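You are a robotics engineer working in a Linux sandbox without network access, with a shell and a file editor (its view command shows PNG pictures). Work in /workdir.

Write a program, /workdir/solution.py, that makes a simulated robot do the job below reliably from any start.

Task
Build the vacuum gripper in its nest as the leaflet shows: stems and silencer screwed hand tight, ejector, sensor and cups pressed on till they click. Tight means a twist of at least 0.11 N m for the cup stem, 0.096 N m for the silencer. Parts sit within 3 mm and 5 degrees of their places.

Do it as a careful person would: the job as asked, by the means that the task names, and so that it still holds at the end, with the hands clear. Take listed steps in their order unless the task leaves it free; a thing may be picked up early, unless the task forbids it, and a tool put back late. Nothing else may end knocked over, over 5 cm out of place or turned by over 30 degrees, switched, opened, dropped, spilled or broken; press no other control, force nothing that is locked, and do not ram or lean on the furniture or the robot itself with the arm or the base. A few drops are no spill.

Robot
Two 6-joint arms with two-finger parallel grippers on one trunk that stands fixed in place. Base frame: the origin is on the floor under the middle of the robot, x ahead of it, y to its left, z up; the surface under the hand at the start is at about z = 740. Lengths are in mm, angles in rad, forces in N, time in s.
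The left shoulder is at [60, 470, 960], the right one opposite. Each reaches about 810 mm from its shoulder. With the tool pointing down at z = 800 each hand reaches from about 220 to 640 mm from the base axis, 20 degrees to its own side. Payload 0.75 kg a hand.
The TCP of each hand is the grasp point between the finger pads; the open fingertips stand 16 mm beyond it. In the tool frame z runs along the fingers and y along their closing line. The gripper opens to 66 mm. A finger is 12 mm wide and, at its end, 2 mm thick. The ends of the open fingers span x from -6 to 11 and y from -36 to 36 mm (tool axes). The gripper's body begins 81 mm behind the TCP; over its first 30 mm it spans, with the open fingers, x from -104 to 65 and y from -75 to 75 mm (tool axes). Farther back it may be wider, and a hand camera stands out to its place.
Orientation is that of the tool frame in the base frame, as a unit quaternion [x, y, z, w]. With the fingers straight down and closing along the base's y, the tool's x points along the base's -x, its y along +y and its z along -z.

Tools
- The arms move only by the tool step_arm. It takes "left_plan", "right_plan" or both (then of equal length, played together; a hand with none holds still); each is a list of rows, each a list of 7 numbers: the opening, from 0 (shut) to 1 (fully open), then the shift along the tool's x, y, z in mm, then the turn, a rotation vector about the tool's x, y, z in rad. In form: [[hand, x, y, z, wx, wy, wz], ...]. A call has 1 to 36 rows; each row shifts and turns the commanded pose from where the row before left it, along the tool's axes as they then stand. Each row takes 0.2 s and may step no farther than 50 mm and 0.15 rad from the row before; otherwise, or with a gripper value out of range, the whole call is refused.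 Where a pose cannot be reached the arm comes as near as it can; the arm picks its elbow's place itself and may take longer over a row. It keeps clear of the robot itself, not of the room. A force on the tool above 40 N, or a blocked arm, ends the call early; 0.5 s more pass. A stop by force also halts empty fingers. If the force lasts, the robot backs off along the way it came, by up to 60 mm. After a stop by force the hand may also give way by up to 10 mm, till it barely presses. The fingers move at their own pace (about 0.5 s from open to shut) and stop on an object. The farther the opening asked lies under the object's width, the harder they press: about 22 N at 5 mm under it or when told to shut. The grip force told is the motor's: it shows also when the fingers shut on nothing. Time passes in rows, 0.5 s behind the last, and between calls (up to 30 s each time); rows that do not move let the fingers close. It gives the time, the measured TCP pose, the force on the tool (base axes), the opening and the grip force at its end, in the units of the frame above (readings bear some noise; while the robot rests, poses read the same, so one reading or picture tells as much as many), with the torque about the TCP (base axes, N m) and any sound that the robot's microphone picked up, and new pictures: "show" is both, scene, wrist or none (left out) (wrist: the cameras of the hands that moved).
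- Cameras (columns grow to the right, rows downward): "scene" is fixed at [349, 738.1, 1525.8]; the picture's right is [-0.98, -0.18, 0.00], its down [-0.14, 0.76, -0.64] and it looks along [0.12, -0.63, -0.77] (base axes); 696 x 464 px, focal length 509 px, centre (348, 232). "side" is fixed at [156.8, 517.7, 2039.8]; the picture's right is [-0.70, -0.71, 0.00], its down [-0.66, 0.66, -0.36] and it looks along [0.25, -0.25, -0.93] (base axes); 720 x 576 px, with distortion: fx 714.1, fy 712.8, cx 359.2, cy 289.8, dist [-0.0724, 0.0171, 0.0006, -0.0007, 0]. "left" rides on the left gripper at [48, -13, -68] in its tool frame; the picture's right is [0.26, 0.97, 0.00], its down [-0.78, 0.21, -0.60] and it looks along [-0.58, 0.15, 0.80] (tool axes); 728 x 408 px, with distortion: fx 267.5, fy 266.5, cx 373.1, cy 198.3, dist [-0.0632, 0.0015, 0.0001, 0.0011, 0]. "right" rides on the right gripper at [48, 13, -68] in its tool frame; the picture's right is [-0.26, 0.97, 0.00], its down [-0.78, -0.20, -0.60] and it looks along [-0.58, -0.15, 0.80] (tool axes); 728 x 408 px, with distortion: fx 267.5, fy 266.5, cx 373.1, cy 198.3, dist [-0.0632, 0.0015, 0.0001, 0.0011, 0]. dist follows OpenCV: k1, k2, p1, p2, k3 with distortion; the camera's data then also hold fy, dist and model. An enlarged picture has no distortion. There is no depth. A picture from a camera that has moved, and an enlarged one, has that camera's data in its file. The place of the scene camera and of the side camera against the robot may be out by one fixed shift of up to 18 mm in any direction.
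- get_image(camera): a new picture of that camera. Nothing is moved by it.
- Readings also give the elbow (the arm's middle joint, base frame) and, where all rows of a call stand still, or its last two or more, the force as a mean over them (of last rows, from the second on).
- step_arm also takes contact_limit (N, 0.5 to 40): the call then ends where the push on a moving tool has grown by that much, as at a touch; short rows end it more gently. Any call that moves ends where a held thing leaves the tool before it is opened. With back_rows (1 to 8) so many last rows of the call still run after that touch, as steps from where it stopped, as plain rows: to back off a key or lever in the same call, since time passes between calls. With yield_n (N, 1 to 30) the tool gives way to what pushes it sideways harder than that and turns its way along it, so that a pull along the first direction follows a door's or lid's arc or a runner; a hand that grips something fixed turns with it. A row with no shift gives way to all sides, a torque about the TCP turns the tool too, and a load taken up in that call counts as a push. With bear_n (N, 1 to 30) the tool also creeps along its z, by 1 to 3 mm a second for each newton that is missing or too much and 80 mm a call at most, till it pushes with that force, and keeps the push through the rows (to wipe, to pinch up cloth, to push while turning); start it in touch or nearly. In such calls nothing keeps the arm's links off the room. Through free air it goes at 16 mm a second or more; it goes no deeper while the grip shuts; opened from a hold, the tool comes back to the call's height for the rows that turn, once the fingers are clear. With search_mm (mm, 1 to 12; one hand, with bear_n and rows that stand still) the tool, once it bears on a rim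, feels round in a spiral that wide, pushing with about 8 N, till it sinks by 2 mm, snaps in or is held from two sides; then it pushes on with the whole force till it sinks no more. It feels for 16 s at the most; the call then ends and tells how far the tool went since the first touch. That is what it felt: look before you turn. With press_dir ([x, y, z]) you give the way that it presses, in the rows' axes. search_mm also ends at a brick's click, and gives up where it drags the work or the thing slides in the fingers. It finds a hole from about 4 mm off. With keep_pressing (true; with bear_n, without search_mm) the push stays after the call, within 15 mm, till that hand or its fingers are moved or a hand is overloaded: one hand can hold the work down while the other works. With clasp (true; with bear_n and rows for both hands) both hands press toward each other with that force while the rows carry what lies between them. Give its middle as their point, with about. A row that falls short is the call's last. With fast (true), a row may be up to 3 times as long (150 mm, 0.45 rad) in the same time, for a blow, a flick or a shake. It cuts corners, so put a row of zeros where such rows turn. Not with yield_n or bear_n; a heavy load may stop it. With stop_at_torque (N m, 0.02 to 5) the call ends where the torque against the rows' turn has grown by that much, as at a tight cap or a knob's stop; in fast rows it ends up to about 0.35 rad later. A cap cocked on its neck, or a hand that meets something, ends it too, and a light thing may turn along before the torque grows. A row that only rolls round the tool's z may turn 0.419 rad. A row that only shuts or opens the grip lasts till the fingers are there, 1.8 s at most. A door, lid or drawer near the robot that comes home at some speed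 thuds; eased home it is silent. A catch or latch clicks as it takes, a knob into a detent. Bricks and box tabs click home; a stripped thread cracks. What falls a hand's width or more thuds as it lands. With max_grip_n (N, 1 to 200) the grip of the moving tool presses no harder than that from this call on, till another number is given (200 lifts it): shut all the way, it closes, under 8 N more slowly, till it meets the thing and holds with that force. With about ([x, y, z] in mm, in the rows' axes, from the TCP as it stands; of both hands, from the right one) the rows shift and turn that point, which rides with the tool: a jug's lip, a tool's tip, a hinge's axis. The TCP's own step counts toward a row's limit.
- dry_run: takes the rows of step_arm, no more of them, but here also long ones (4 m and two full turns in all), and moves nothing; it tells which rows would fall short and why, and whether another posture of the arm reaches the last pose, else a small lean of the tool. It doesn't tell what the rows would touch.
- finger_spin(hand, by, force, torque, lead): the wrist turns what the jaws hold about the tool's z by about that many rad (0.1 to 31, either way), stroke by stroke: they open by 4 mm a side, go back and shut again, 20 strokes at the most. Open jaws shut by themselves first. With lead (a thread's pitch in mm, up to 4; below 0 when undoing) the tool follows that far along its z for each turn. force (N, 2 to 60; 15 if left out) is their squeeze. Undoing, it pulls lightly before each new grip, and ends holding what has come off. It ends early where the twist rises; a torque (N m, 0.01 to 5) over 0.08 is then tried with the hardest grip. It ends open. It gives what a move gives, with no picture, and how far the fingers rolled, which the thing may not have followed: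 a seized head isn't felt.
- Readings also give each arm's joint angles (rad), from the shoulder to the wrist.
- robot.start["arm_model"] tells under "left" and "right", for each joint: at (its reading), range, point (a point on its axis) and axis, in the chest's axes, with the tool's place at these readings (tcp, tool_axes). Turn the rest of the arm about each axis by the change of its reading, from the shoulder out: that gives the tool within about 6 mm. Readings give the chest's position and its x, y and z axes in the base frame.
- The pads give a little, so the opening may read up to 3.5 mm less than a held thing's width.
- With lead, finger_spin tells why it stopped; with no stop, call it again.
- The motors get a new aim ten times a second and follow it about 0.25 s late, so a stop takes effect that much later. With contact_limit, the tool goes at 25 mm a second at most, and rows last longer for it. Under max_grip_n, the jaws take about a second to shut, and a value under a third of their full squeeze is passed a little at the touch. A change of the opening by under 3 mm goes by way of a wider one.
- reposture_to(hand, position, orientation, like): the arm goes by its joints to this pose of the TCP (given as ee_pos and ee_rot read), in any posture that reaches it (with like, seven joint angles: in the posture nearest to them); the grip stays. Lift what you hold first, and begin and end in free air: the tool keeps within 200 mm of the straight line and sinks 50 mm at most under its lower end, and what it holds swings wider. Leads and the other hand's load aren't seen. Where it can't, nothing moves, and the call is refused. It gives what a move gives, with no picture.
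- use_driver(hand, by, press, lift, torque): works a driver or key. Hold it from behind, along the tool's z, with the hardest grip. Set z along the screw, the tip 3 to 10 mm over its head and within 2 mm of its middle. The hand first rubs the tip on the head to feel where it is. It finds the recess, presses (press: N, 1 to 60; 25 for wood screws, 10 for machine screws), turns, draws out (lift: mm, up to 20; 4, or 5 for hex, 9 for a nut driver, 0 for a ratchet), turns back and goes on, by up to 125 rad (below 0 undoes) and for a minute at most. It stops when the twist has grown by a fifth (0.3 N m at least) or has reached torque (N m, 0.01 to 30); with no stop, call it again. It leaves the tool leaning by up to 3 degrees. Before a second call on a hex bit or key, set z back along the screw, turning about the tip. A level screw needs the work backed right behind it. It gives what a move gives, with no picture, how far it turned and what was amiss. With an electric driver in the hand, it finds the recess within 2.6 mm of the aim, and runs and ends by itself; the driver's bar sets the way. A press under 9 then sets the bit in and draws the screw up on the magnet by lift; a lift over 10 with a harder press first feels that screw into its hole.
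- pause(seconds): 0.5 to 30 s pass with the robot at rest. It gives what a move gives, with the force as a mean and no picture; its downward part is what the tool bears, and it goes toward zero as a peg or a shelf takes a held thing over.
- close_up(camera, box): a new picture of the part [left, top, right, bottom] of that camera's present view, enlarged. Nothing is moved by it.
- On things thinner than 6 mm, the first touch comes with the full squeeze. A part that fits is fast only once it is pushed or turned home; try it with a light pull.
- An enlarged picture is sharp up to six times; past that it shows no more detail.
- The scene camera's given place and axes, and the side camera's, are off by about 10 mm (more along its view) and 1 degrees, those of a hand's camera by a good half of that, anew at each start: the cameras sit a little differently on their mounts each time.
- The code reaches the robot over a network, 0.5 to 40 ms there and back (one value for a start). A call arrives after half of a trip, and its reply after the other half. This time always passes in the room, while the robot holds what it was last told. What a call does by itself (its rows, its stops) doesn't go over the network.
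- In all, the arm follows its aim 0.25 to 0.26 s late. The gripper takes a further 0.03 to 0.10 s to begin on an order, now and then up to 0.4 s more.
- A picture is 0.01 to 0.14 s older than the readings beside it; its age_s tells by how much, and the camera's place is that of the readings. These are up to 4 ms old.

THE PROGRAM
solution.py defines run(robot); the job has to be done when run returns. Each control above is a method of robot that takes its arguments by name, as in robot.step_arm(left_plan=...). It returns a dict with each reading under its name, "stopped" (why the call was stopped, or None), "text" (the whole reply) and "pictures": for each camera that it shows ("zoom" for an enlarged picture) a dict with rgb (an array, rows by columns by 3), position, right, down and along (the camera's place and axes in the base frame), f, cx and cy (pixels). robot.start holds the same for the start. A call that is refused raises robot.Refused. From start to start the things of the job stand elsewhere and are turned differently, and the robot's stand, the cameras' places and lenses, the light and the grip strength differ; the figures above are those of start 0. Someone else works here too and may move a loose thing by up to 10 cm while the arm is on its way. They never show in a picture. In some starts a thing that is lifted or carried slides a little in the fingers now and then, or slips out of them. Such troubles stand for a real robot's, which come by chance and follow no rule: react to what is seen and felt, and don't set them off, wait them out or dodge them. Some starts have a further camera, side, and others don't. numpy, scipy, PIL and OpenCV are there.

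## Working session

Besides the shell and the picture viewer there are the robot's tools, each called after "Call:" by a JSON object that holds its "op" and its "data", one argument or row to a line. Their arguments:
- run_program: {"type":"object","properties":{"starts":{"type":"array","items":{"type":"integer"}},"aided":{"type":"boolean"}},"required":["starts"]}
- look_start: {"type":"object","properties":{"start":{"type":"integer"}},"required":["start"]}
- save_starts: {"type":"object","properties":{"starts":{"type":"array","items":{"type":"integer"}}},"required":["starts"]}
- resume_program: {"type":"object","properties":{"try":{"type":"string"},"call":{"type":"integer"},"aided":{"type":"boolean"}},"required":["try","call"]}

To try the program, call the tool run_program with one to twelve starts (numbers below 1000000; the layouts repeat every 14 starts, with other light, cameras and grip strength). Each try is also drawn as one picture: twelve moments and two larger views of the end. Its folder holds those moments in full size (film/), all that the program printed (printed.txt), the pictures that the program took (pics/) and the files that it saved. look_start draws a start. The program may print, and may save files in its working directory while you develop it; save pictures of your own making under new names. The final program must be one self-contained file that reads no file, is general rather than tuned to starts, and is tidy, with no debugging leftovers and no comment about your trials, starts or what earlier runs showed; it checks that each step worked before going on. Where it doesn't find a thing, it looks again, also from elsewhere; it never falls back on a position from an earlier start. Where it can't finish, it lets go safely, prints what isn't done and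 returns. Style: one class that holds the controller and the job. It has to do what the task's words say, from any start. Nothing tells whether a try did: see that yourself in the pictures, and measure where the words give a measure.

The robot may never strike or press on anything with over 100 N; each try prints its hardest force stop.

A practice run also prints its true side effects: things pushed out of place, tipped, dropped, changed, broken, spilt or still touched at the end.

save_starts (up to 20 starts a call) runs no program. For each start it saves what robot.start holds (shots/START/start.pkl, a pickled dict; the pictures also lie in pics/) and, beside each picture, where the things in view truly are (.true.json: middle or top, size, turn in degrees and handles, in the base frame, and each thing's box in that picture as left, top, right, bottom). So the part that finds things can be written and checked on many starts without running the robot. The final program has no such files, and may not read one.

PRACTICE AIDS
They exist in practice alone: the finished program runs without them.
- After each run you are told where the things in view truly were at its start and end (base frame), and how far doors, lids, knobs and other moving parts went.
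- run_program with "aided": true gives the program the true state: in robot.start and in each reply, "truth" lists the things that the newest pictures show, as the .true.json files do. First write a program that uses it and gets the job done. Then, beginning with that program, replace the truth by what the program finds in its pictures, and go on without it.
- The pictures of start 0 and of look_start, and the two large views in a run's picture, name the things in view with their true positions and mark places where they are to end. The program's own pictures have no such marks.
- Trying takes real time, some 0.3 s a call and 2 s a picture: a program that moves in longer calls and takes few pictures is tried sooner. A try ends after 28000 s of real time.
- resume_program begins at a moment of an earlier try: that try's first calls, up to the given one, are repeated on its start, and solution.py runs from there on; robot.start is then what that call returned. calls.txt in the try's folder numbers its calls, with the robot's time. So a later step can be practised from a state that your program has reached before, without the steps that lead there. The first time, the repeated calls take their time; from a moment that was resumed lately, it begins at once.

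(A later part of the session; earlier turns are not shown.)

Call:
{"op": "run_program", "data": {
  "starts": [0],
  "aided": true
}}

```text
start 0: the program ran to its end; ended at 151 s after 43 calls; force stops 0; side effects: none; picture: runs/007_start0/film.png
truly, at the start (base frame, mm): silencer middle [539.0, 382.0, 770.0], turned -95.0 degrees; ejector cartridge middle [544.0, 436.0, 764.0], turned -95.0 degrees; vacuum sensor middle [535.0, 329.0, 766.0], turned -95.0 degrees; cup stem middle [414.0, 479.0, 771.0], turned -101.0 degrees; cup stem middle [404.0, 432.0, 771.0], turned -101.0 degrees; cup stem middle [395.0, 385.0, 771.0], turned -101.0 degrees; cup stem middle [385.0, 337.0, 771.0], turned -101.0 degrees; suction cup middle [479.0, -10.0, 773.0], turned -76.0 degrees; suction cup middle [495.0, -74.0, 773.0], turned -76.0 degrees; suction cup middle [510.0, -138.0, 773.0], turned -76.0 degrees; suction cup middle [526.0, -202.0, 773.0], turned -76.0 degrees; cup holder middle [502.0, -106.0, 752.0], turned -76.0 degrees; gripper frame middle [524.0, 150.0, 771.0], turned -90.0 degrees; stem holder middle [399.0, 408.0, 749.0], turned -101.0 degrees; fittings holder middle [539.0, 382.0, 749.0], turned -95.0 degrees
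truly, at the end (base frame, mm): silencer middle [523.0, 133.0, 812.0], turned -58.0 degrees; ejector cartridge middle [543.0, 436.0, 763.0], turned -95.0 degrees; vacuum sensor middle [534.0, 329.0, 765.0], turned -95.0 degrees; cup stem middle [414.0, 479.0, 771.0], turned -101.0 degrees; cup stem middle [404.0, 432.0, 771.0], turned -101.0 degrees; cup stem middle [395.0, 385.0, 771.0], turned -101.0 degrees; cup stem middle [385.0, 337.0, 771.0], turned -101.0 degrees; suction cup middle [479.0, -10.0, 773.0], turned -76.0 degrees; suction cup middle [495.0, -74.0, 773.0], turned -76.0 degrees; suction cup middle [510.0, -138.0, 773.0], turned -76.0 degrees; suction cup middle [526.0, -202.0, 773.0], turned -76.0 degrees; gripper frame middle [524.0, 150.0, 771.0], turned -90.0 degrees; leaflet middle [768.0, 229.0, 873.0], turned -108.0 degrees; fittings holder middle [538.0, 383.0, 749.0], turned -95.0 degrees; cup holder middle [502.0, -106.0, 752.0], turned -76.0 degrees; stem holder middle [399.0, 408.0, 749.0], turned -101.0 degrees
.0]}
CHECKPOINT aligned call 29
gap 1 #30 t=34 grip [515.92 143.38 816.8 ] dq [ 1.1 -6.1  2.5  1.3 -2.8 -1.8] w 16.6 22.0 F [-5.1, 3.2, 10.5] [-0.07, 0.03, 0.07]
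gap -2 #31 t=35 grip [516.06 143.26 816.8 ] dq [ 1.2 -9.7 -1.1  1.2  4.2 -3.8] w 16.5 21.9 F [-1.0, 1.1, 12.5] [0.15, 0.24, 0.02]
gap -5 #32 t=36 grip [516.81 142.46 816.35] dq [  1.7 -12.5  -4.4   0.9   5.9  -3.6] w 16.5 22.1 F [-3.3, 3.2, 14.3] [0.2, 0.28, 0.06]
gap -8 #33 t=37 grip [517.89 142.06 815.84] dq [  1.  -14.7  -8.8   1.1   8.7  -3.9] w 16.5 22.1 F [-5.7, 4.5, 15.9] [0.16, 0.24, 0.02]
  # 34 close_up None ['1.99 times; it has an f, cx and cy of its own']
 in hand 0.7619047619047619 171 [-0.02  0.19  1.86  0.74  1.19  0.09]
{'name': 'silencer', 'centre': [529.0, 145.0, 812.0], 'size': [21.0, 18.0, 37.0], 'yaw': -133.0, 'tilt': 3, 'foot_top_z': [793.0, 831.0]}
CHECKPOINT down call 34
  # 35 finger_spin the arm has no room for the strokes ['fingers rolled: 3.211', 'strokes: 5', 'stopped: the arm has no room for the strokes']
spun #35 t=72 grip [519.07 136.58 815.45] dq [   11.1     7.6   -50.4    -1.9    59.4 -2663.5] w 17.0 13.1 F [6.6, -5.5, 1.5] [0.14, 0.18, 0.03]
{'name': 'silencer', 'centre': [532.0, 141.0, 812.0], 'size': [21.0, 18.0, 37.0], 'yaw': 79.0, 'tilt': 1, 'foot_top_z': [794.0, 831.0]}
  # 37 close_up None ['1.96 times; it has an f, cx and cy of its own']
  # 38 finger_spin the arm has no room for the strokes ['fingers rolled: 0.052', 'strokes: 3', 'stopped: the arm has no room for the strokes']
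spun #38 t=102 grip [516.7  134.29 810.49] dq [   21.1     6.1   -29.4   -21.     34.7 -3108.8] w 17.6 14.0 F [8.1, -6.8, 4.4] [0.04, 0.22, 0.19]
{'name': 'silencer', 'centre': [530.0, 136.0, 812.0], 'size': [21.0, 18.0, 37.0], 'yaw': 84.0, 'tilt': 1, 'foot_top_z': [794.0, 831.0]}
  # 40 close_up None ['1.96 times; it has an f, cx and cy of its own']
  # 41 finger_spin the force on the tool changed by as much as was asked; the commanded pose is now the measured one ['stopped: the force on the tool changed by as much as was asked; the commanded pose is now the measured one', 'fingers rolled: 2.793', 'strokes: 2']
spun #41 t=151 grip [516.09 131.76 819.07] dq [   27.5    23.4   -94.2   -26.4   110.3 -3107.1] w 65.9 0.1 F [4.2, -2.7, -1.1] [-0.22, -0.12, -0.01]
{'name': 'silencer', 'centre': [523.0, 133.0, 812.0], 'size': [21.0, 18.0, 37.0], 'yaw': -58.0, 'tilt': 0, 'foot_top_z': [794.0, 831.0]}
  # 43 close_up None ['1.96 times; it has an f, cx and cy of its own']
146.64660239219666
```

```bash
cd /workdir/runs/007*; cat printed.txt | sed -E 's/([0-9]\.[0-9][0-9])[0-9]+/\1/g'; ls . pics | tr '\n' ' '
```

```text
  # 4 close_up None ['2.90 times; it has an f, cx and cy of its own']
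fingers 0.91 [ 7.66  4.89 -5.8  -0.48 -0.24 -0.56]
frame 0.97 745 [13.18 -0.13  4.34 -0.56 -2.51  2.92]
   [ 0.03 -0.34  0.45  1.05  2.14 -0.03] [519.51 154.15 793.16   0.     0.     3.01] [ 0.02 -0.01 -0.05 -0.02 -0.04 -0.  ]
 #5 t=7 grip [473.25 220.48 870.51] dq [-0.9 -1.6  0.3  3.3  3.7 -3.1] w 65.9 0.1 F [-0.4, -1.1, 3.3] [0.09, 0.19, 0.07]
frame 0.96 660 [-0.86 -6.17  1.47 -0.59 -0.26 -0.05]
   [-0.07 -0.02 -0.15  1.21  2.5  -3.29] [516.58 146.33 793.81   0.     0.    -0.04] [-0.17 -0.17  0.01  0.02 -0.03  0.03]
 #6 t=11 grip [484.16 130.47 880.12] dq [ 0.2 -2.3  2.9 -4.2 -3.8 -0.1] w 65.9 0.1 F [0.5, -0.9, 3.3] [0.15, 0.07, -0.1]
frame 0.92 408 [-2.34 -0.59 -0.26  0.23  0.43 -0.18]
   [-0.02 -0.64  0.57  1.3   2.22 -3.91] [513.33 146.07 795.34   0.     0.    -0.67] [-0.35  0.07  0.37  0.22  0.03  0.01]
 #7 t=14 grip [533.66  99.95 880.59] dq [-0.5 -2.3  2.5  3.8 -2.2 -0.2] w 65.9 0.2 F [0.4, 0.0, 3.2] [0.08, 0.18, 0.06]
frame 0.93 223 [ 0.4   1.33  1.89 -0.2   0.15 -0.28]
   [ 0.   -0.17  0.    1.35  2.31 -3.77] [515.06 144.8  794.71   0.     0.    -0.52] [-0.08  0.91  1.16 -0.29  0.19 -0.27]
CHECKPOINT cal call 7
above #8 t=17 grip [531.4  378.02 815.82] dq [-1.9 -2.6  5.3 -1.9 -2.5  4.3] w 49.9 0.0 F [1.2, -0.6, 3.2] [0.04, 0.11, -0.06]
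 wide 0.55 [528.56 377.44 760.48   0.    -0.     0.  ]
  # 9 close_up None ['3.32 times; it has an f, cx and cy of its own']
 zoom 0.49 [528.86 377.63 761.93   0.06   0.02   0.  ]
settled #10 t=18 grip [528.95 378.06 804.52] dq [-1.1  0.9 -0.2  0.1 -0.5  4.9] w 31.0 0.1 F [0.5, -0.3, 2.8] [0.08, 0.15, -0.04]
down #11 t=19 grip [528.49 377.93 775.  ] dq [-0.8 -1.4  2.2  0.4 -1.   4.7] w 31.0 0.0 F [1.4, -0.4, 3.2] [0.07, 0.16, 0.01]
settled #11 t=19 grip [528.49 377.93 775.  ] dq [-0.8 -1.4  2.2  0.4 -1.   4.7] w 31.0 0.0 F [1.4, -0.4, 3.2] [0.07, 0.16, 0.01]
shut #12 t=20 grip [528.17 378.05 774.39] dq [-0.1 -0.1  2.2 -1.7 -0.5  8. ] w 16.6 22.2 F [-2.6, 0.2, 4.6] [-0.07, -0.08, 0.03]
lift #13 t=21 grip [529.7  377.42 792.78] dq [ -0.1   6.9 -12.5   0.2  12.3   6.7] w 16.6 21.6 F [3.1, -1.1, -4.8] [0.02, -0.18, -0.04]
  # 15 close_up None ['2.07 times; it has an f, cx and cy of its own']
 in hand 0.53 103 [-1.62 -0.31  2.55 -0.38  5.2  -0.04]
CHECKPOINT picked call 15
 frame 0.93 485 [ 0.33 -0.24  0.94  0.12  0.04  0.05]
 part in frame [-2.   -2.23  4.03] [-0.02  0.24] {'name': 'silencer', 'centre': [526.0, 145.0, 813.0], 'size': [21.0, 18.0, 37.0], 'yaw': -131.0, 'tilt': 5, 'foot_top_z': [793.0, 832.0]}
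 frame 0.96 515 [-0.02 -0.25 -0.11  0.05 -0.03 -0.01]
 part in frame [1.56 1.54 4.06] [-0.27  0.17] {'name': 'silencer', 'centre': [529.0, 149.0, 813.0], 'size': [21.0, 18.0, 37.0], 'yaw': -130.0, 'tilt': 5, 'foot_top_z': [793.0, 832.0]}
CHECKPOINT aligned call 29
gap 1 #30 t=34 grip [515.92 143.38 816.8 ] dq [ 1.1 -6.1  2.5  1.3 -2.8 -1.8] w 16.6 22.0 F [-5.1, 3.2, 10.5] [-0.07, 0.03, 0.07]
gap -2 #31 t=35 grip [516.06 143.26 816.8 ] dq [ 1.2 -9.7 -1.1  1.2  4.2 -3.8] w 16.5 21.9 F [-1.0, 1.1, 12.5] [0.15, 0.24, 0.02]
gap -5 #32 t=36 grip [516.81 142.46 816.35] dq [  1.7 -12.5  -4.4   0.9   5.9  -3.6] w 16.5 22.1 F [-3.3, 3.2, 14.3] [0.2, 0.28, 0.06]
gap -8 #33 t=37 grip [517.89 142.06 815.84] dq [  1.  -14.7  -8.8   1.1   8.7  -3.9] w 16.5 22.1 F [-5.7, 4.5, 15.9] [0.16, 0.24, 0.02]
  # 34 close_up None ['1.99 times; it has an f, cx and cy of its own']
 in hand 0.76 171 [-0.02  0.19  1.86  0.74  1.19  0.09]
{'name': 'silencer', 'centre': [529.0, 145.0, 812.0], 'size': [21.0, 18.0, 37.0], 'yaw': -133.0, 'tilt': 3, 'foot_top_z': [793.0, 831.0]}
CHECKPOINT down call 34
  # 35 finger_spin the arm has no room for the strokes ['fingers rolled: 3.21', 'strokes: 5', 'stopped: the arm has no room for the strokes']
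spun #35 t=72 grip [519.07 136.58 815.45] dq [   11.1     7.6   -50.4    -1.9    59.4 -2663.5] w 17.0 13.1 F [6.6, -5.5, 1.5] [0.14, 0.18, 0.03]
{'name': 'silencer', 'centre': [532.0, 141.0, 812.0], 'size': [21.0, 18.0, 37.0], 'yaw': 79.0, 'tilt': 1, 'foot_top_z': [794.0, 831.0]}
  # 37 close_up None ['1.96 times; it has an f, cx and cy of its own']
  # 38 finger_spin the arm has no room for the strokes ['fingers rolled: 0.05', 'strokes: 3', 'stopped: the arm has no room for the strokes']
spun #38 t=102 grip [516.7  134.29 810.49] dq [   21.1     6.1   -29.4   -21.     34.7 -3108.8] w 17.6 14.0 F [8.1, -6.8, 4.4] [0.04, 0.22, 0.19]
{'name': 'silencer', 'centre': [530.0, 136.0, 812.0], 'size': [21.0, 18.0, 37.0], 'yaw': 84.0, 'tilt': 1, 'foot_top_z': [794.0, 831.0]}
  # 40 close_up None ['1.96 times; it has an f, cx and cy of its own']
  # 41 finger_spin the force on the tool changed by as much as was asked; the commanded pose is now the measured one ['stopped: the force on the tool changed by as much as was asked; the commanded pose is now the measured one', 'fingers rolled: 2.79', 'strokes: 2']
spun #41 t=151 grip [516.09 131.76 819.07] dq [   27.5    23.4   -94.2   -26.4   110.3 -3107.1] w 65.9 0.1 F [4.2, -2.7, -1.1] [-0.22, -0.12, -0.01]
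{'name': 'silencer', 'centre': [523.0, 133.0, 812.0], 'size': [21.0, 18.0, 37.0], 'yaw': -58.0, 'tilt': 0, 'foot_top_z': [794.0, 831.0]}
  # 43 close_up None ['1.96 times; it has an f, cx and cy of its own']
146.64
.: aligned.pkl cal.pkl calls.txt down.pkl film film.png log.pkl o01_silencer.png o02_held.png o03_align.png o04_held.png picked.pkl pics printed.txt solution.py  pics: 000_left.json 000_left.png 000_right.json 000_right.png 000_scene.json 000_scene.png 000_side.json 000_side.png 003_left.json 003_left.png 004_zoom.json 004_zoom.png 005_left.json 005_left.png 007_left.json 007_left.png 008_left.json 008_left.png 010_left.json 010_left.png 011_zoom.json 011_zoom.png 018_zoom.json 018_zoom.png 025_left.json 025_left.png 031_left.json 031_left.png 040_zoom.json 040_zoom.png 043_left.json 043_left.png 044_zoom.json 044_zoom.png 047_left.json 047_left.png 048_zoom.json 048_zoom.png 051_left.json 051_left.png 052_zoom.json 052_zoom.png 
```

```bash
cd /workdir; ls; ls dev runs; wc -l dev/*.py; cat solution.py
```

```text
dev
logs
pics
runs
shots
solution.py
start0
view
dev:
__pycache__
bot.py
bundle_frame.py
data.py
exp.py
fing.py
fing2.py
fing3.py
geo.py
job0.py
kin.py
kinfit.py
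mont.py
prof.py
rec.py
stiff.py
t1.py
things.py
vis.py

runs:
002_start0
003_start0
004_start0
005_start0
006_start0
006_start7
007_start0
   26 dev/bot.py
   42 dev/bundle_frame.py
   16 dev/data.py
   77 dev/exp.py
   27 dev/fing.py
   30 dev/fing2.py
   29 dev/fing3.py
  318 dev/geo.py
  134 dev/job0.py
   28 dev/kin.py
   32 dev/kinfit.py
   16 dev/mont.py
   33 dev/prof.py
   24 dev/rec.py
   21 dev/stiff.py
   23 dev/t1.py
  149 dev/things.py
  163 dev/vis.py
 1188 total
import sys; sys.path.insert(0,'/workdir/dev')
from exp import *
def run(robot):
  e=Exp(robot); a=e.left; T0=robot.start['truth']; tr=lambda n:np.array([t['centre'] for t in T0 if t['name']==n])
  try:
    e.jump(e.right,e.right.solve(holding(np.array([300,-330,950.]),.5,0)))
    c=tr('gripper frame')[0]; e.calib(a,c); off=a.frame[:3,3]-[*c[:2],794]; e.checkpoint('cal')
    p=tr('silencer')[0]; p=apply(a.frame,p-[*c[:2],794]); H=e.pick(a,SILENCER,p,0,0); e.checkpoint('picked')
    goal=e.align(a,SILENCER,H,(0,0),-35*DEG,4); e.H=H; e.checkpoint('aligned')
    for g in(1,-2,-5,-8):
        e.move(a,goal(g),learn=False); e.status(a,'gap %d'%g)
    H=e.in_hand(a,SILENCER,H); print(e.true('silencer')); e.checkpoint('down')
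    for k in range(3):
        r=e.call('finger_spin',hand='left',by=6.3,lead=1.0,torque=.12); e.status(a,'spun'); e.look(a); print(e.true('silencer'))
        v=e.zoom(a,apply(inv(a.mount)@H,[(x,y,z) for x in(-20,20) for y in(-20,20) for z in(-12,36)]))
  finally: e.rb.save(); print(time.time()-e.t0)
```

```bash
cd /workdir; cat dev/geo.py
```

```text
import cv2
import numpy as np
from scipy.optimize import least_squares
from scipy.spatial import ConvexHull
from scipy.spatial.transform import Rotation

UP = np.array([0., 0., 1.])
DEG = np.pi / 180


# ---------------------------------------------------------------- poses

def rot(v):
    return cv2.Rodrigues(np.asarray(v, float))[0]


def rotvec(R):
    return Rotation.from_matrix(R).as_rotvec()


def pose(R=None, t=(0, 0, 0)):
    T = np.eye(4)
    T[:3, 3] = t
    if R is not None:
        T[:3, :3] = R
    return T


def twist(x):
    return pose(rot(x[3:6]), x[:3])


def untwist(T):
    return np.r_[T[:3, 3], rotvec(T[:3, :3])]


def inv(T):
    return pose(T[:3, :3].T, -T[:3, :3].T @ T[:3, 3])


def apply(T, points):
    return np.asarray(points, float) @ T[:3, :3].T + T[:3, 3]


def unit(v):
    return v / np.maximum(np.linalg.norm(v, axis=-1, keepdims=True), 1e-12)


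def squared(M):
    u, _, v = np.linalg.svd(M)
    return u @ v


def shifted(T, d):
    return pose(t=d) @ T


def raised(T, dz):
    return shifted(T, (0, 0, dz))


def turned(T, point, turn):
    """T turned by a rotation vector about a point."""
    return pose(t=point) @ pose(rot(turn)) @ pose(t=-np.asarray(point)) @ T


def facing(yaw, tilt):
    """Tool axes with the fingers down, leaning their tips towards the bearing yaw by tilt."""
    return rot(UP * yaw) @ rot([0, np.pi - tilt, 0])


def sigmas(mm, degrees):
    return np.r_[np.broadcast_to(mm, 3), np.broadcast_to(degrees, 3) * DEG]


# ---------------------------------------------------------------- shapes
# A shape has convex solids (rows of planes) and gives its contour as seen from a point:
# positions, tangents, outward directions, and whether they lie on the silhouette.

def crossed(planes, eye, points, grow, reach=1.):
    """Which of the sight lines from eye to the points pass through a convex solid."""
    a = planes[:, :3] @ eye + planes[:, 3] - grow
    b = (points - eye) @ planes[:, :3].T
    t = -a / np.where(abs(b) < 1e-9, 1e-9, b)
    return np.where(b < -1e-9, t, 0).max(1).clip(0) < np.where(b >= -1e-9, t, reach).min(1).clip(None, reach)


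def placed(shapes, T):
    """The solids of the shapes, moved by T."""
    return [planes @ inv(T) for shape in shapes for planes in shape.solids]


def circle(radius, step):
    n = max(12, int(2 * np.pi * radius / step))
    a = np.arange(n) * 2 * np.pi / n
    return np.c_[np.cos(a), np.sin(a), 0 * a], np.c_[-np.sin(a), np.cos(a), 0 * a]


class Block:
    """A convex hull of corners."""

    def __init__(self, corners, creases=True, keep=None):
        self.corners, self.creases, self.keep = np.array(corners, float), creases, keep
        hull = ConvexHull(self.corners)
        faces = hull.equations
        self.solids = [faces[np.unique(faces.round(4), axis=0, return_index=True)[1]]]
        self.edges = [(*self.corners[np.delete(hull.simplices[a], k)], faces[a], faces[b])
                      for a in range(len(faces)) for k, b in enumerate(hull.neighbors[a])
                      if a < b and faces[a, :3] @ faces[b, :3] < .9999]

    @classmethod
    def box(cls, xs, ys, zs):
        return cls([(x, y, z) for x in xs for y in ys for z in zs])

    def contour(self, eye, step):
        grazing = .2 if self.creases else 0
        for p, q, a, b in self.edges:
            length = np.linalg.norm(q - p)
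            if length < 3:
                continue
            n = int(length / step) + 1
            P = p + (q - p) * ((np.arange(n) + .5) / n)[:, None]
            sight = unit(eye - P)
            fa, fb = sight @ a[:3] > grazing, sight @ b[:3] > grazing
            m = fa | fb if self.creases else fa != fb
            if self.keep:
                m &= self.keep(P)
            one = np.ones((m.sum(), 1))
            yield P[m], one * (q - p) / length, one * (a[:3] + b[:3]), (fa != fb)[m]


class Ring:
    """A level circle on a face: the rim of a hole or a mark."""
    solids = []

    def __init__(self, centre, radius):
        self.centre, self.radius = np.array(centre, float), radius

    def contour(self, eye, step):
        if eye[2] > self.centre[2]:
            out, along = circle(self.radius, step / 2)
            yield self.centre + out * self.radius, along, -out, np.zeros(len(out), bool)


class Turned:
    """A body of revolution about z, from (radius, height) pairs going up."""

    def __init__(self, profile):
        self.profile = np.array(profile, float)
        out, _ = circle(10, np.pi)
        self.solids = []
        for (r0, z0), (r1, z1) in zip(self.profile, self.profile[1:]):
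            if z1 > z0:
                k = (r1 - r0) / (z1 - z0)
                wall = np.c_[out - k * UP, np.full(len(out), k * z0 - .99 * r0)] / np.hypot(1, k)
                self.solids.append(np.vstack([wall, [0, 0, 1, -z1], [0, 0, -1, z0]]))

    def contour(self, eye, step):
        p = np.vstack([[0, self.profile[0, 1]], self.profile, [0, self.profile[-1, 1]]])
        d = unit(np.diff(p, axis=0))
        normal = np.c_[d[:, 1], -d[:, 0]]
        for i in range(1, len(p) - 1):
            out, along = circle(p[i, 0], step)
            P = out * p[i, 0] + UP * p[i, 1]
            A, B = [out * n[0] + UP * n[1] for n in normal[i - 1:i + 1]]
            fa, fb = ((eye - P) * A).sum(1) > 0, ((eye - P) * B).sum(1) > 0
            m = fa | fb
            yield P[m], along[m], (A + B)[m], (fa != fb)[m]
            length = np.linalg.norm(p[i + 1] - p[i])
            if d[i, 1] <= 0 or length < 1.5:
                continue
            k = normal[i] @ (p[i] - [0, eye[2]]) / (normal[i, 0] * np.hypot(*eye[:2]) + 1e-9)
            if abs(k) < 1:
                n = int(length / step) + 1
                line = p[i] + (p[i + 1] - p[i]) * ((np.arange(n) + .5) / n)[:, None]
                for a in np.arctan2(eye[1], eye[0]) + np.arccos(k) * np.array([-1, 1]):
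                    e = np.array([[np.cos(a), np.sin(a), 0], UP])
                    yield line @ e, np.tile(d[i] @ e, (n, 1)), np.tile(normal[i] @ e, (n, 1)), np.ones(n, bool)


def outline(shapes, eye, step):
    """The visible contour of the shapes: points, tangents, outward directions, silhouette flags."""
    P, T, N, rim = [np.concatenate(x) for x in zip(*[c for s in shapes for c in s.contour(eye, step)])]
    solids = [planes for s in shapes for planes in s.solids]
    seen = np.ones(len(P), bool)
    for planes in solids:
        seen &= ~crossed(planes, eye, P, -.1)
    P, T, N, rim = P[seen], T[seen], N[seen], rim[seen]
    out = np.cross(T, P - eye)
    out = unit(out * np.sign((out * N).sum(1))[:, None])
    for planes in solids:
        rim &= ~crossed(planes, eye, P + .6 * out, 0, 9)
    return P, T, out, rim


# ---------------------------------------------------------------- pictures

class View:
    """A picture with its camera."""

    def __init__(self, picture):
        self.rgb = np.asarray(picture['rgb'], np.float32)
        self.size = np.array(self.rgb.shape[1::-1])
        self.f = np.array([picture['f'], picture.get('fy', picture['f'])], float)
        self.centre = np.array([picture['cx'], picture['cy']], float) - .5
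        self.dist = np.array(picture.get('dist', np.zeros(5)), float)
        self.place = pose(squared(np.array([picture[k] for k in ('right', 'down', 'along')]).T), picture['position'])
        self.maps = {}

    def project(self, P):
        depth = np.maximum(P[..., 2], 1e-3)
        x, y = P[..., 0] / depth, P[..., 1] / depth
        k1, k2, p1, p2, k3 = self.dist
        r = np.minimum(x * x + y * y, 3.5)
        g = 1 + r * (k1 + r * (k2 + r * k3))
        return np.stack([x * g + 2 * p1 * x * y + p2 * (r + 2 * x * x),
                         y * g + 2 * p2 * x * y + p1 * (r + 2 * y * y)], -1) * self.f + self.centre

    def rays(self, pixels):
        pixels = np.atleast_2d(np.array(pixels, float))
        P = np.c_[(pixels - self.centre) / self.f, np.ones(len(pixels))]
        for _ in range(30):
            P[:, :2] += (pixels - self.project(P)) / self.f
        return unit(P)

    def shows(self, P, blockers=(), margin=3):
        """Which points (camera axes) lie in the picture and behind none of the blockers."""
        u = self.project(P)
        seen = (u > margin).all(1) & (u < self.size - 1 - margin).all(1) & (P[:, 2] > 15)
        for planes in blockers:
            seen &= ~crossed(planes, np.zeros(3), P, .5)
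        return seen

    def colour(self, name):
        """How much each pixel has the named colour, from 0 to 1."""
        if name not in self.maps:
            rgb = cv2.GaussianBlur(self.rgb, (0, 0), .7)
            some = rgb[::4, ::4].reshape(-1, 3)
            bright = some.mean(1)
            grey = some[(np.ptp(some, axis=1) < .3 * bright) & (bright >= np.percentile(bright, 60)) & (bright < 245)]
            table = np.median(grey, 0) if len(grey) > 50 else np.full(3, 140.)
            r, g, b = np.moveaxis(rgb * table.mean() / table, 2, 0)
            light = (r + g + b) / 3 / table.mean()

            def over(p, q, low, high):
                return np.clip(((p - q) / (p + q + 20) - low) / (high - low), 0, 1)

            warm, red = over(r, b, .05, .17), over(r, g, .16, .26)
            self.maps = dict(blue=over(b, r, .1, .3), green=over(g, r, .06, .2) * over(g, b, 0, .08),
                             red=over(r, g, .08, .26), warm=warm * (1 - red), yellow=over(g, b, .3, .45),
                             dark=np.clip((.75 - light) / .3, 0, 1))
        return self.maps[name].astype(np.float32)

    def sample(self, image, pixels):
        at = np.asarray(pixels, np.float32)
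        at = at if at.ndim == 3 else at[None]
        return cv2.remap(image, at[..., 0], at[..., 1], cv2.INTER_LINEAR, borderMode=cv2.BORDER_REPLICATE)

    def edges(self, pixels, normals, reach, colour):
        """How far along each normal the nearest strong edge lies, and whether there is one."""
        image = self.rgb if colour is None else self.colour(colour)
        s = np.arange(-reach - 2.5, reach + 2.6, .5)
        line = pixels[:, None] + s[None, :, None] * normals[:, None]
        aside = np.c_[-normals[:, 1], normals[:, 0]][:, None]
        profile = sum(self.sample(image, line + k * aside) for k in (-1, 0, 1)) / 3
        drop, s = profile[:, :-4] - profile[:, 4:], s[2:-2]
        strength = np.linalg.norm(drop, axis=2) / 8 if colour is None else drop / .15
        mid = strength[:, 1:-1]
        score = mid * (mid >= strength[:, :-2]) * (mid > strength[:, 2:]) * np.exp(-.5 * (s[1:-1] / reach) ** 2)
        rows, k = np.arange(len(pixels)), score.argmax(1) + 1
        a, b, c = strength[rows, k - 1], strength[rows, k], strength[rows, k + 1]
        return s[k] + .25 * (a - c) / np.minimum(a - 2 * b + c, -1e-9), (score.max(1) > 0) & (b > 1)


class Fit:
    """The pose of shapes in a camera's axes, found by laying their outline onto a picture's edges.

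    The silhouette is first drawn to the border of the named colour, from ever less far (reach, mm);
    then all the contour goes onto the nearest edges. doubt: how far the guess may be out, in its own axes.
    """

    def __init__(self, view, shapes, guess, colour, reach, doubt, blockers=(), step=2.):
        self.T, self.share, self.count, self.weight = guess, 0., 0, np.zeros((6, 6))
        scale = view.f[0] / np.linalg.norm(guess[:3, 3])
        near = max(2., .25 * scale)
        stages, pixels = [], min(reach * scale, 60)
        while pixels > 1.5 * near:
            stages.append((pixels, colour))
            pixels *= .6
        x = np.zeros(6)
        for pixels, shade in stages + [(1.5 * near, colour), (1.5 * near, None), (near, None)]:
            P, along, out, rim = outline(shapes, inv(self.T)[:3, 3], step)
            use = view.shows(apply(self.T, P), blockers) & (rim | (shade is None))
            P, along, out, rim = P[use], along[use], out[use], rim[use]
            if len(P) < 10:
                return
            u, ahead, outside = [view.project(apply(self.T, P + .05 * d)) for d in (0, along, out)]
            normals = unit(ahead - u)[:, ::-1] * [-1, 1]
            normals *= np.sign(((outside - u) * normals).sum(1))[:, None]
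            offset, found = view.edges(u, normals, pixels, shade)
            if found.sum() < 10:
                return
            goal = u + offset[:, None] * normals

            def misses(x):
                return ((view.project(apply(guess @ twist(x), P)) - goal) * normals).sum(1)

            for k in range(6):
                r = misses(x)
                J = np.stack([(misses(x + e * h) - r) / h for e, h in zip(np.eye(6), sigmas(1e-3, 1e-3))], 1)
                spread = max(pixels / 3 * .7 ** k, .2 * near)
                w = found / (1 + (r / spread) ** 2) ** 2 / (spread * (2 if shade else 3)) ** 2
                weight = J.T @ (w[:, None] * J)
                x = x - np.linalg.solve(weight + np.diag(doubt ** -2.), J.T @ (w * r) + x / doubt ** 2)
            self.T = guess @ twist(x)
        good = found & (abs(misses(x)) < .45 * near)
        self.weight, self.count = weight, int(good.sum())
        self.share = good[rim].mean() if rim.any() else 0.
```

```bash
cd /workdir; cat dev/things.py; cat dev/job0.py
```

```text
from geo import *

# ---------------------------------------------------------------- the things of the job (mm)
# The frame's origin is the middle of its top; x points away from its labels, y towards the ejector.

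FRAME_Z, HOLDER_Z, TABLE_Z = 794., 758., 740.
FRAME_BARS = [Block.box((-64, 64), ys, (-17.2, 0)) for ys in ((63, 93), (-93, -63))]
FRAME_BARS.append(Block.box((-20, 20), (-63, 63), (-17.2, 0)))
CORNERS = [(49, -78), (-49, -78), (49, 78), (-49, 78)]
HOLES = {(0, 0): 5.4, (0, 43): 6.8, (0, -43): 4.6, **{xy: 5.9 for xy in CORNERS}}
FRAME = FRAME_BARS + [Ring((*xy, 0), radius) for xy, radius in HOLES.items()]


class Kind:
    """A kind of part. Its origin is the middle of the face that it seats on."""

    def __init__(self, name, colour, shapes, radius, height, spigot, grip):
        self.name, self.colour, self.shapes = name, colour, shapes
        self.radius, self.height, self.spigot, self.grip = radius, height, spigot, grip


SILENCER = Kind('silencer', 'warm', [Turned([(8.5, 5), (8.5, 26.5), (6.4, 30)])], 8.5, 30, 7, 13)
EJECTOR = Kind('ejector', 'warm', [Turned([(11, 0), (11, 23), (10, 24)]), Ring((0, 0, 24), 5)], 11, 24, 13, 11)
SENSOR = Kind('sensor', 'green', [Turned([(9, 0), (9, 22), (8, 23), (6.5, 23), (6.5, 25.2), (5.8, 26)])], 9, 26, 11, 12)
STEM = Kind('stem', 'warm', [Turned([(11, 0), (11, 17), (10, 18), (7.5, 18), (7.5, 22.3), (6.7, 23), (4, 23), (4, 31.5), (2.9, 33)])], 11, 33, 8, 9)
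CUP = Kind('cup', 'red', [Turned([(9, 0), (9, 9.5), (14.7, 13.5), (11, 17), (14.7, 20.8), (11, 24), (18, 28.7), (18, 29.5)]), Ring((0, 0, 29.5), 2.8)], 18, 29.5, 0, 14)


def fingers(width):
    """The wedges of both fingers in the tool's axes."""
    corners = np.array([(8.05, 0, 16), (-2.1, 0, 16), (7.8, 1.8, 16), (-2, 1, 16),
                        (15.5, 3.8, -25), (-16.1, 3.8, -25), (16, 19.8, -25), (-16, 19.8, -25)]) + [0, width / 2, 0]
    return [Block(corners * [1, side, 1], creases=False, keep=lambda P: P[:, 2] > -8) for side in (-1, 1)]


def knuckles(width):
    """What else of the fingers can block the hand camera's view."""
    corners = np.array([(x, y, z) for x, z in ((16, -22), (26, -46), (27, -56), (20, -75), (-26, -75), (-26, -50), (-16, -22))
                        for y in (5, 26)]) + [0, width / 2, 0]
    return [Block(corners * [1, side, 1]) for side in (-1, 1)]


# ---------------------------------------------------------------- an arm

class Arm:
    """One arm's kinematics, its calibration and what it was last told.

    q are joint readings. read(q) is the tool's pose as the robot reckons it, tool(q) where it truly is.
    """
    JOINTS = [0, 1, 3, 4, 5, 6]
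    STIFFNESS = np.array([43., 265., 227., 10., 37., 10.4])  # N m / rad

    def __init__(self, name, start):
        model = start['arm_model'][name]
        chest = pose(squared(np.array(start['chest axes']).T), start['chest position'])
        self.name = name
        self.home = np.array(model['at'])[self.JOINTS]
        self.limits = np.array(model['range'])[self.JOINTS]
        self.points = apply(chest, np.array(model['point'])[self.JOINTS])
        self.axes = unit(np.array(model['axis'])[self.JOINTS]) @ chest[:3, :3].T
        self.rest = chest @ pose(squared(np.array(model['tool_axes']).T), model['tcp'])
        self.shoulder = self.points[1]
        self.offsets, self.trim, self.sense = np.zeros(6), np.zeros(6), np.zeros(6)
        self.opening = 66.
        self.update(start)
        self.aim, self.told = self.q.copy(), self.q.copy()
        self.drawn_mount = self.mount = inv(self.read(self.q)) @ View(start['pictures'][name]).place
        self.finger_fit, self.sights = None, []
        self.frame = None

    def update(self, reply):
        T = pose(Rotation.from_quat(reply[self.name + '_ee_rot']).as_matrix(), reply[self.name + '_ee_pos'])
        q = np.array(reply[self.name + '_joint angles'])[self.JOINTS]
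        J = self.jacobian(q) / sigmas(.06, .05)[:, None]
        miss = np.r_[T[:3, 3] - self.read(q)[:3, 3], rotvec(T[:3, :3] @ self.read(q)[:3, :3].T)] / sigmas(.06, .05)
        self.q = q + np.linalg.solve(J.T @ J + np.eye(6) / .0007 ** 2, J.T @ miss)
        self.width = reply[self.name + '_gripper_width']
        self.squeeze = reply[self.name + '_finger_force']

    def chain(self, q):
        R, t, axes, points = np.eye(3), np.zeros(3), [], []
        for axis, point, angle in zip(self.axes, self.points, q - self.home):
            axes.append(R @ axis)
            points.append(R @ point + t)
            turn = rot(axis * angle)
            R, t = R @ turn, t + R @ (point - turn @ point)
        return pose(R, t) @ self.rest, np.array(axes), np.array(points)

    def read(self, q):
        return self.chain(q)[0]

    def tool(self, q=None):
        return self.read((self.q if q is None else q) + self.offsets)

    def camera(self):
        return self.tool() @ self.mount

    def jacobian(self, q, point=None):
        T, axes, points = self.chain(q)
        return np.vstack([np.cross(axes, (T[:3, 3] if point is None else point) - points).T, axes.T])

    def solve(self, T):
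        """Joint readings that put the tool truly at T, elbow up and wrist unflipped; None if out of reach."""
        zero, axes, points = self.chain(np.zeros(6))
        upper, fore = points[2] - points[1], points[4] - points[2]
        a, b = np.linalg.norm(upper), np.linalg.norm(fore)
        wrist = apply(T @ inv(zero), points[4]) - points[1]
        reach = np.linalg.norm(wrist)
        if not 150 < reach < a + b - .5:
            return None
        bend = np.arccos((reach ** 2 - a * a - b * b) / (2 * a * b))
        crook = np.arctan2(upper[0], upper[2])
        lean = np.arctan2(np.hypot(*wrist[:2]), wrist[2]) - np.arctan2(b * np.sin(bend), a + b * np.cos(bend))
        q = np.array([np.arctan2(wrist[1], wrist[0]) * np.sign(axes[0, 2]), lean - crook, bend + crook, 0, 0, 0])
        local = self.read(q)[:3, :3].T @ T[:3, :3]
        q[3:] = Rotation.from_matrix(local).as_euler('ZYZ') * np.sign([axes[3, 2], axes[4, 1], axes[5, 2]])
        return q - self.offsets

    def slack(self, q):
        """Where a joint comes to rest against its command: the middle of that band and its half width."""
        lever = -self.jacobian(q)[2] / 1000
        return (np.array([0, .004 + .037 * lever[1], .0055, 0, .03 * lever[4], 0]) + self.trim,
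                np.array([.0025, .004 + .021 * lever[1], .008, .0035, .0045, .003]))

    def calibrate(self):
        """Joint offsets, camera mount and the frame's place, from the fingers and all sights of the frame."""
        prior = np.r_[np.full(6, 2.5 * DEG), sigmas(6, .7), 100, 100, 4, .5]
        start = np.r_[self.offsets, untwist(self.mount @ inv(self.drawn_mount)), self.frame[:3, 3], rotvec(self.frame[:3, :3])[2]]
        centre = np.r_[np.zeros(12), start[12:14], FRAME_Z, start[15]]

        def unpack(x):
            return x[:6], twist(x[6:12]) @ self.drawn_mount, pose(rot(UP * x[15]), x[12:15])

        def misses(x):
            offsets, mount, frame = unpack(x)
            hand, root = self.finger_fit
            out = [(x - centre) / prior, root @ untwist(inv(hand) @ inv(mount))]
            for q, seen, root in self.sights:
                r = root @ untwist(inv(seen) @ inv(self.read(q + offsets) @ mount) @ frame)
                out.append(r / (1 + r @ r / 16) ** .25)
            return np.concatenate(out)

        self.offsets, self.mount, self.frame = unpack(least_squares(misses, start, x_scale=prior, max_nfev=20).x)


def root_of(weight, floor):
    """The square root of a weight matrix, with some doubt of its own added."""
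    spread = np.linalg.inv(weight + np.diag(sigmas(100, 50) ** -2.)) + np.diag(floor ** 2)
    return np.linalg.cholesky(np.linalg.inv(spread)).T
from things import *

GRIP = np.array([3., 0., 11.])  # where a part is held, in the tool's axes
CLEAR_Z = 895.


class Base:
    def __init__(self, robot):
        self.robot = robot
        self.left, self.right = Arm('left', robot.start), Arm('right', robot.start)
        self.reply = robot.start

    # ---------------------------------------------------------------- controls
    def call(self, control, **arguments):
        reply = getattr(self.robot, control)(**arguments)
        if 'left_ee_pos' in reply:
            self.reply = reply
            self.left.update(reply)
            self.right.update(reply)
        return reply

    def jump(self, arm, q):
        """Go by the joints; this also makes the arm's command known again."""
        T = arm.read(q - arm.slack(q)[0] + arm.trim)
        self.call('reposture_to', hand=arm.name, position=T[:3, 3].tolist(),
                  orientation=Rotation.from_matrix(T[:3, :3]).as_quat().tolist(), like=np.insert(q, 2, 0).tolist())
        arm.sense = np.sign(q - arm.aim)
        arm.told, arm.aim, arm.trim = q - arm.slack(q)[0] + arm.trim, q, np.zeros(6)

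    def play(self, arm, steps, learn=True, **options):
        """steps: (joint readings to reach, opening in mm or None, joint torques to add or None)."""
        rows, before = [], arm.q
        T = arm.read(arm.told)
        for q, opening, torque in steps:
            arm.opening = arm.opening if opening is None else opening
            arm.sense, arm.aim = np.clip(arm.sense + (q - arm.aim) / .0015, -1, 1), q
            middle, half = arm.slack(q)
            told = q - middle + arm.sense * half + (0 if torque is None else torque / arm.STIFFNESS)
            d = untwist(inv(T) @ arm.read(told))
            n = int(max(np.linalg.norm(d[:3]) / 47, np.linalg.norm(d[3:]) / .14)) + 1
            for between in np.linspace(arm.told, told, n + 1)[1:]:
                U = arm.read(between)
                rows.append([float(np.clip(arm.opening / 66, 0, 1)), *untwist(inv(T) @ U).tolist()])
                T = U
            arm.told = told
        show = options.pop('show', None)
        for k in range(0, len(rows), 36):
            extra = dict(show=show) if show and k + 36 >= len(rows) else {}
            reply = self.call('step_arm', **{arm.name + '_plan': rows[k:k + 36]}, **options, **extra)
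            if reply['stopped']:
                arm.aim, arm.sense = arm.q, np.zeros(6)
                arm.told = arm.q - arm.slack(arm.q)[0]
                return reply
        if learn:
            slid = (abs(arm.sense) > .99) & (abs(arm.q - before) > .006)
            arm.trim += .6 * slid * (arm.q - arm.aim)
        return reply

    def line(self, arm, start, goal, mm=40., rad=.13):
        """Joint readings along a straight way of the tool."""
        turn, shift = rotvec(goal[:3, :3] @ start[:3, :3].T), goal[:3, 3] - start[:3, 3]
        n = int(max(np.linalg.norm(shift) / mm, np.linalg.norm(turn) / rad)) + 1
        return [arm.solve(pose(rot(turn * s) @ start[:3, :3], start[:3, 3] + shift * s)) for s in np.arange(1, n + 1) / n]

    def route(self, arm, goal, clear=CLEAR_Z):
        """Up, over by the joints, and down."""
        start = arm.tool(arm.aim)
        up, over = [raised(T, max(0, clear - apply(T, GRIP)[2])) for T in (start, goal)]
        qs = self.line(arm, start, up) if up[2, 3] > start[2, 3] else []
        a, b = arm.solve(up), arm.solve(over)
        n = int(max(np.linalg.norm(up[:3, 3] - over[:3, 3]) / 42, np.linalg.norm(rotvec(up[:3, :3] @ over[:3, :3].T)) / .125, abs(a - b).max() / .2)) + 1
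        for q in np.linspace(a, b, n + 1)[1:]:
            T = arm.tool(q)
            qs.append(arm.solve(raised(T, max(0, clear - apply(T, GRIP)[2]))))
        return qs + (self.line(arm, over, goal, 25) if over[2, 3] > goal[2, 3] else [])

    def travel(self, arm, goal, opening=None, **options):
        return self.play(arm, [(q, opening, None) for q in self.route(arm, goal)], **options)

    def move(self, arm, goal, opening=None, mm=20., **options):
        return self.play(arm, [(q, opening, None) for q in self.line(arm, arm.tool(arm.aim), goal, mm, .08)], **options)

    def settle(self, arm, goal, within=.7, tries=3):
        """Nudge the joints till the tool is at the goal."""
        q = arm.solve(goal)
        for _ in range(tries):
            miss = q - arm.q
            if np.linalg.norm(apply(arm.tool(), GRIP) - apply(goal, GRIP)) < within and abs(miss).max() < .01:
                break
            off = abs(miss) > .0009
            pushing = off & (np.sign(miss) * arm.sense > .99)
            arm.trim += pushing * (arm.q - arm.aim)
            arm.sense = np.where(off, np.sign(miss), .5 * arm.sense)
            arm.aim = q
            self.play(arm, [(q, None, None)], learn=False)

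    # ---------------------------------------------------------------- looking
    def look(self, arm):
        return View(self.call('get_image', camera=arm.name)['pictures'][arm.name])

    def zoom(self, arm, points, margin=8):
        """An enlarged picture that holds these points (camera axes)."""
        wide = View(self.robot.start['pictures'][arm.name])
        u = wide.project(points)
        box = np.clip(np.r_[u.min(0) - margin, u.max(0) + margin], 0, np.r_[wide.size, wide.size])
        return View(self.call('close_up', camera=arm.name, box=[int(x) for x in box])['pictures']['zoom'])

    def own_blockers(self, arm):
        return placed(fingers(arm.width) + knuckles(arm.width), inv(arm.mount))

    def see_fingers(self, arm, view):
        fit = Fit(view, fingers(arm.width), inv(arm.mount), 'dark', 14, sigmas(6, .7), step=.7)
        if fit.share > .75:
            close = self.zoom(arm, apply(fit.T, [(x, y, z) for x, z in((8, 16), (-10, -6)) for y in (-40, 40)]))
            fine = Fit(close, fingers(arm.width), fit.T, 'dark', 1, sigmas(6, .7), step=.5)
            fit = fine if fine.share > .75 else fit
            arm.mount, arm.finger_fit = inv(fit.T), (fit.T, root_of(fit.weight, sigmas(.15, .1)))
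        return fit

    def see_frame(self, arm, view, reach=5., doubt=sigmas(4, 1), blockers=(), keep=True):
        fit = Fit(view, FRAME, inv(arm.camera()) @ arm.frame, 'blue', reach, doubt, self.own_blockers(arm) + list(blockers))
        if keep and fit.share > .7:
            arm.sights.append((arm.q, fit.T, root_of(fit.weight, sigmas(.6, .15))))
        return fit


def holding(point, yaw, tilt):
    """The tool's pose with its grip at a point."""
    R = facing(yaw, tilt)
    return pose(R, point - R @ GRIP)


def bearing(arm, point):
    return np.arctan2(point[1] - arm.shoulder[1], point[0] - arm.shoulder[0])
```

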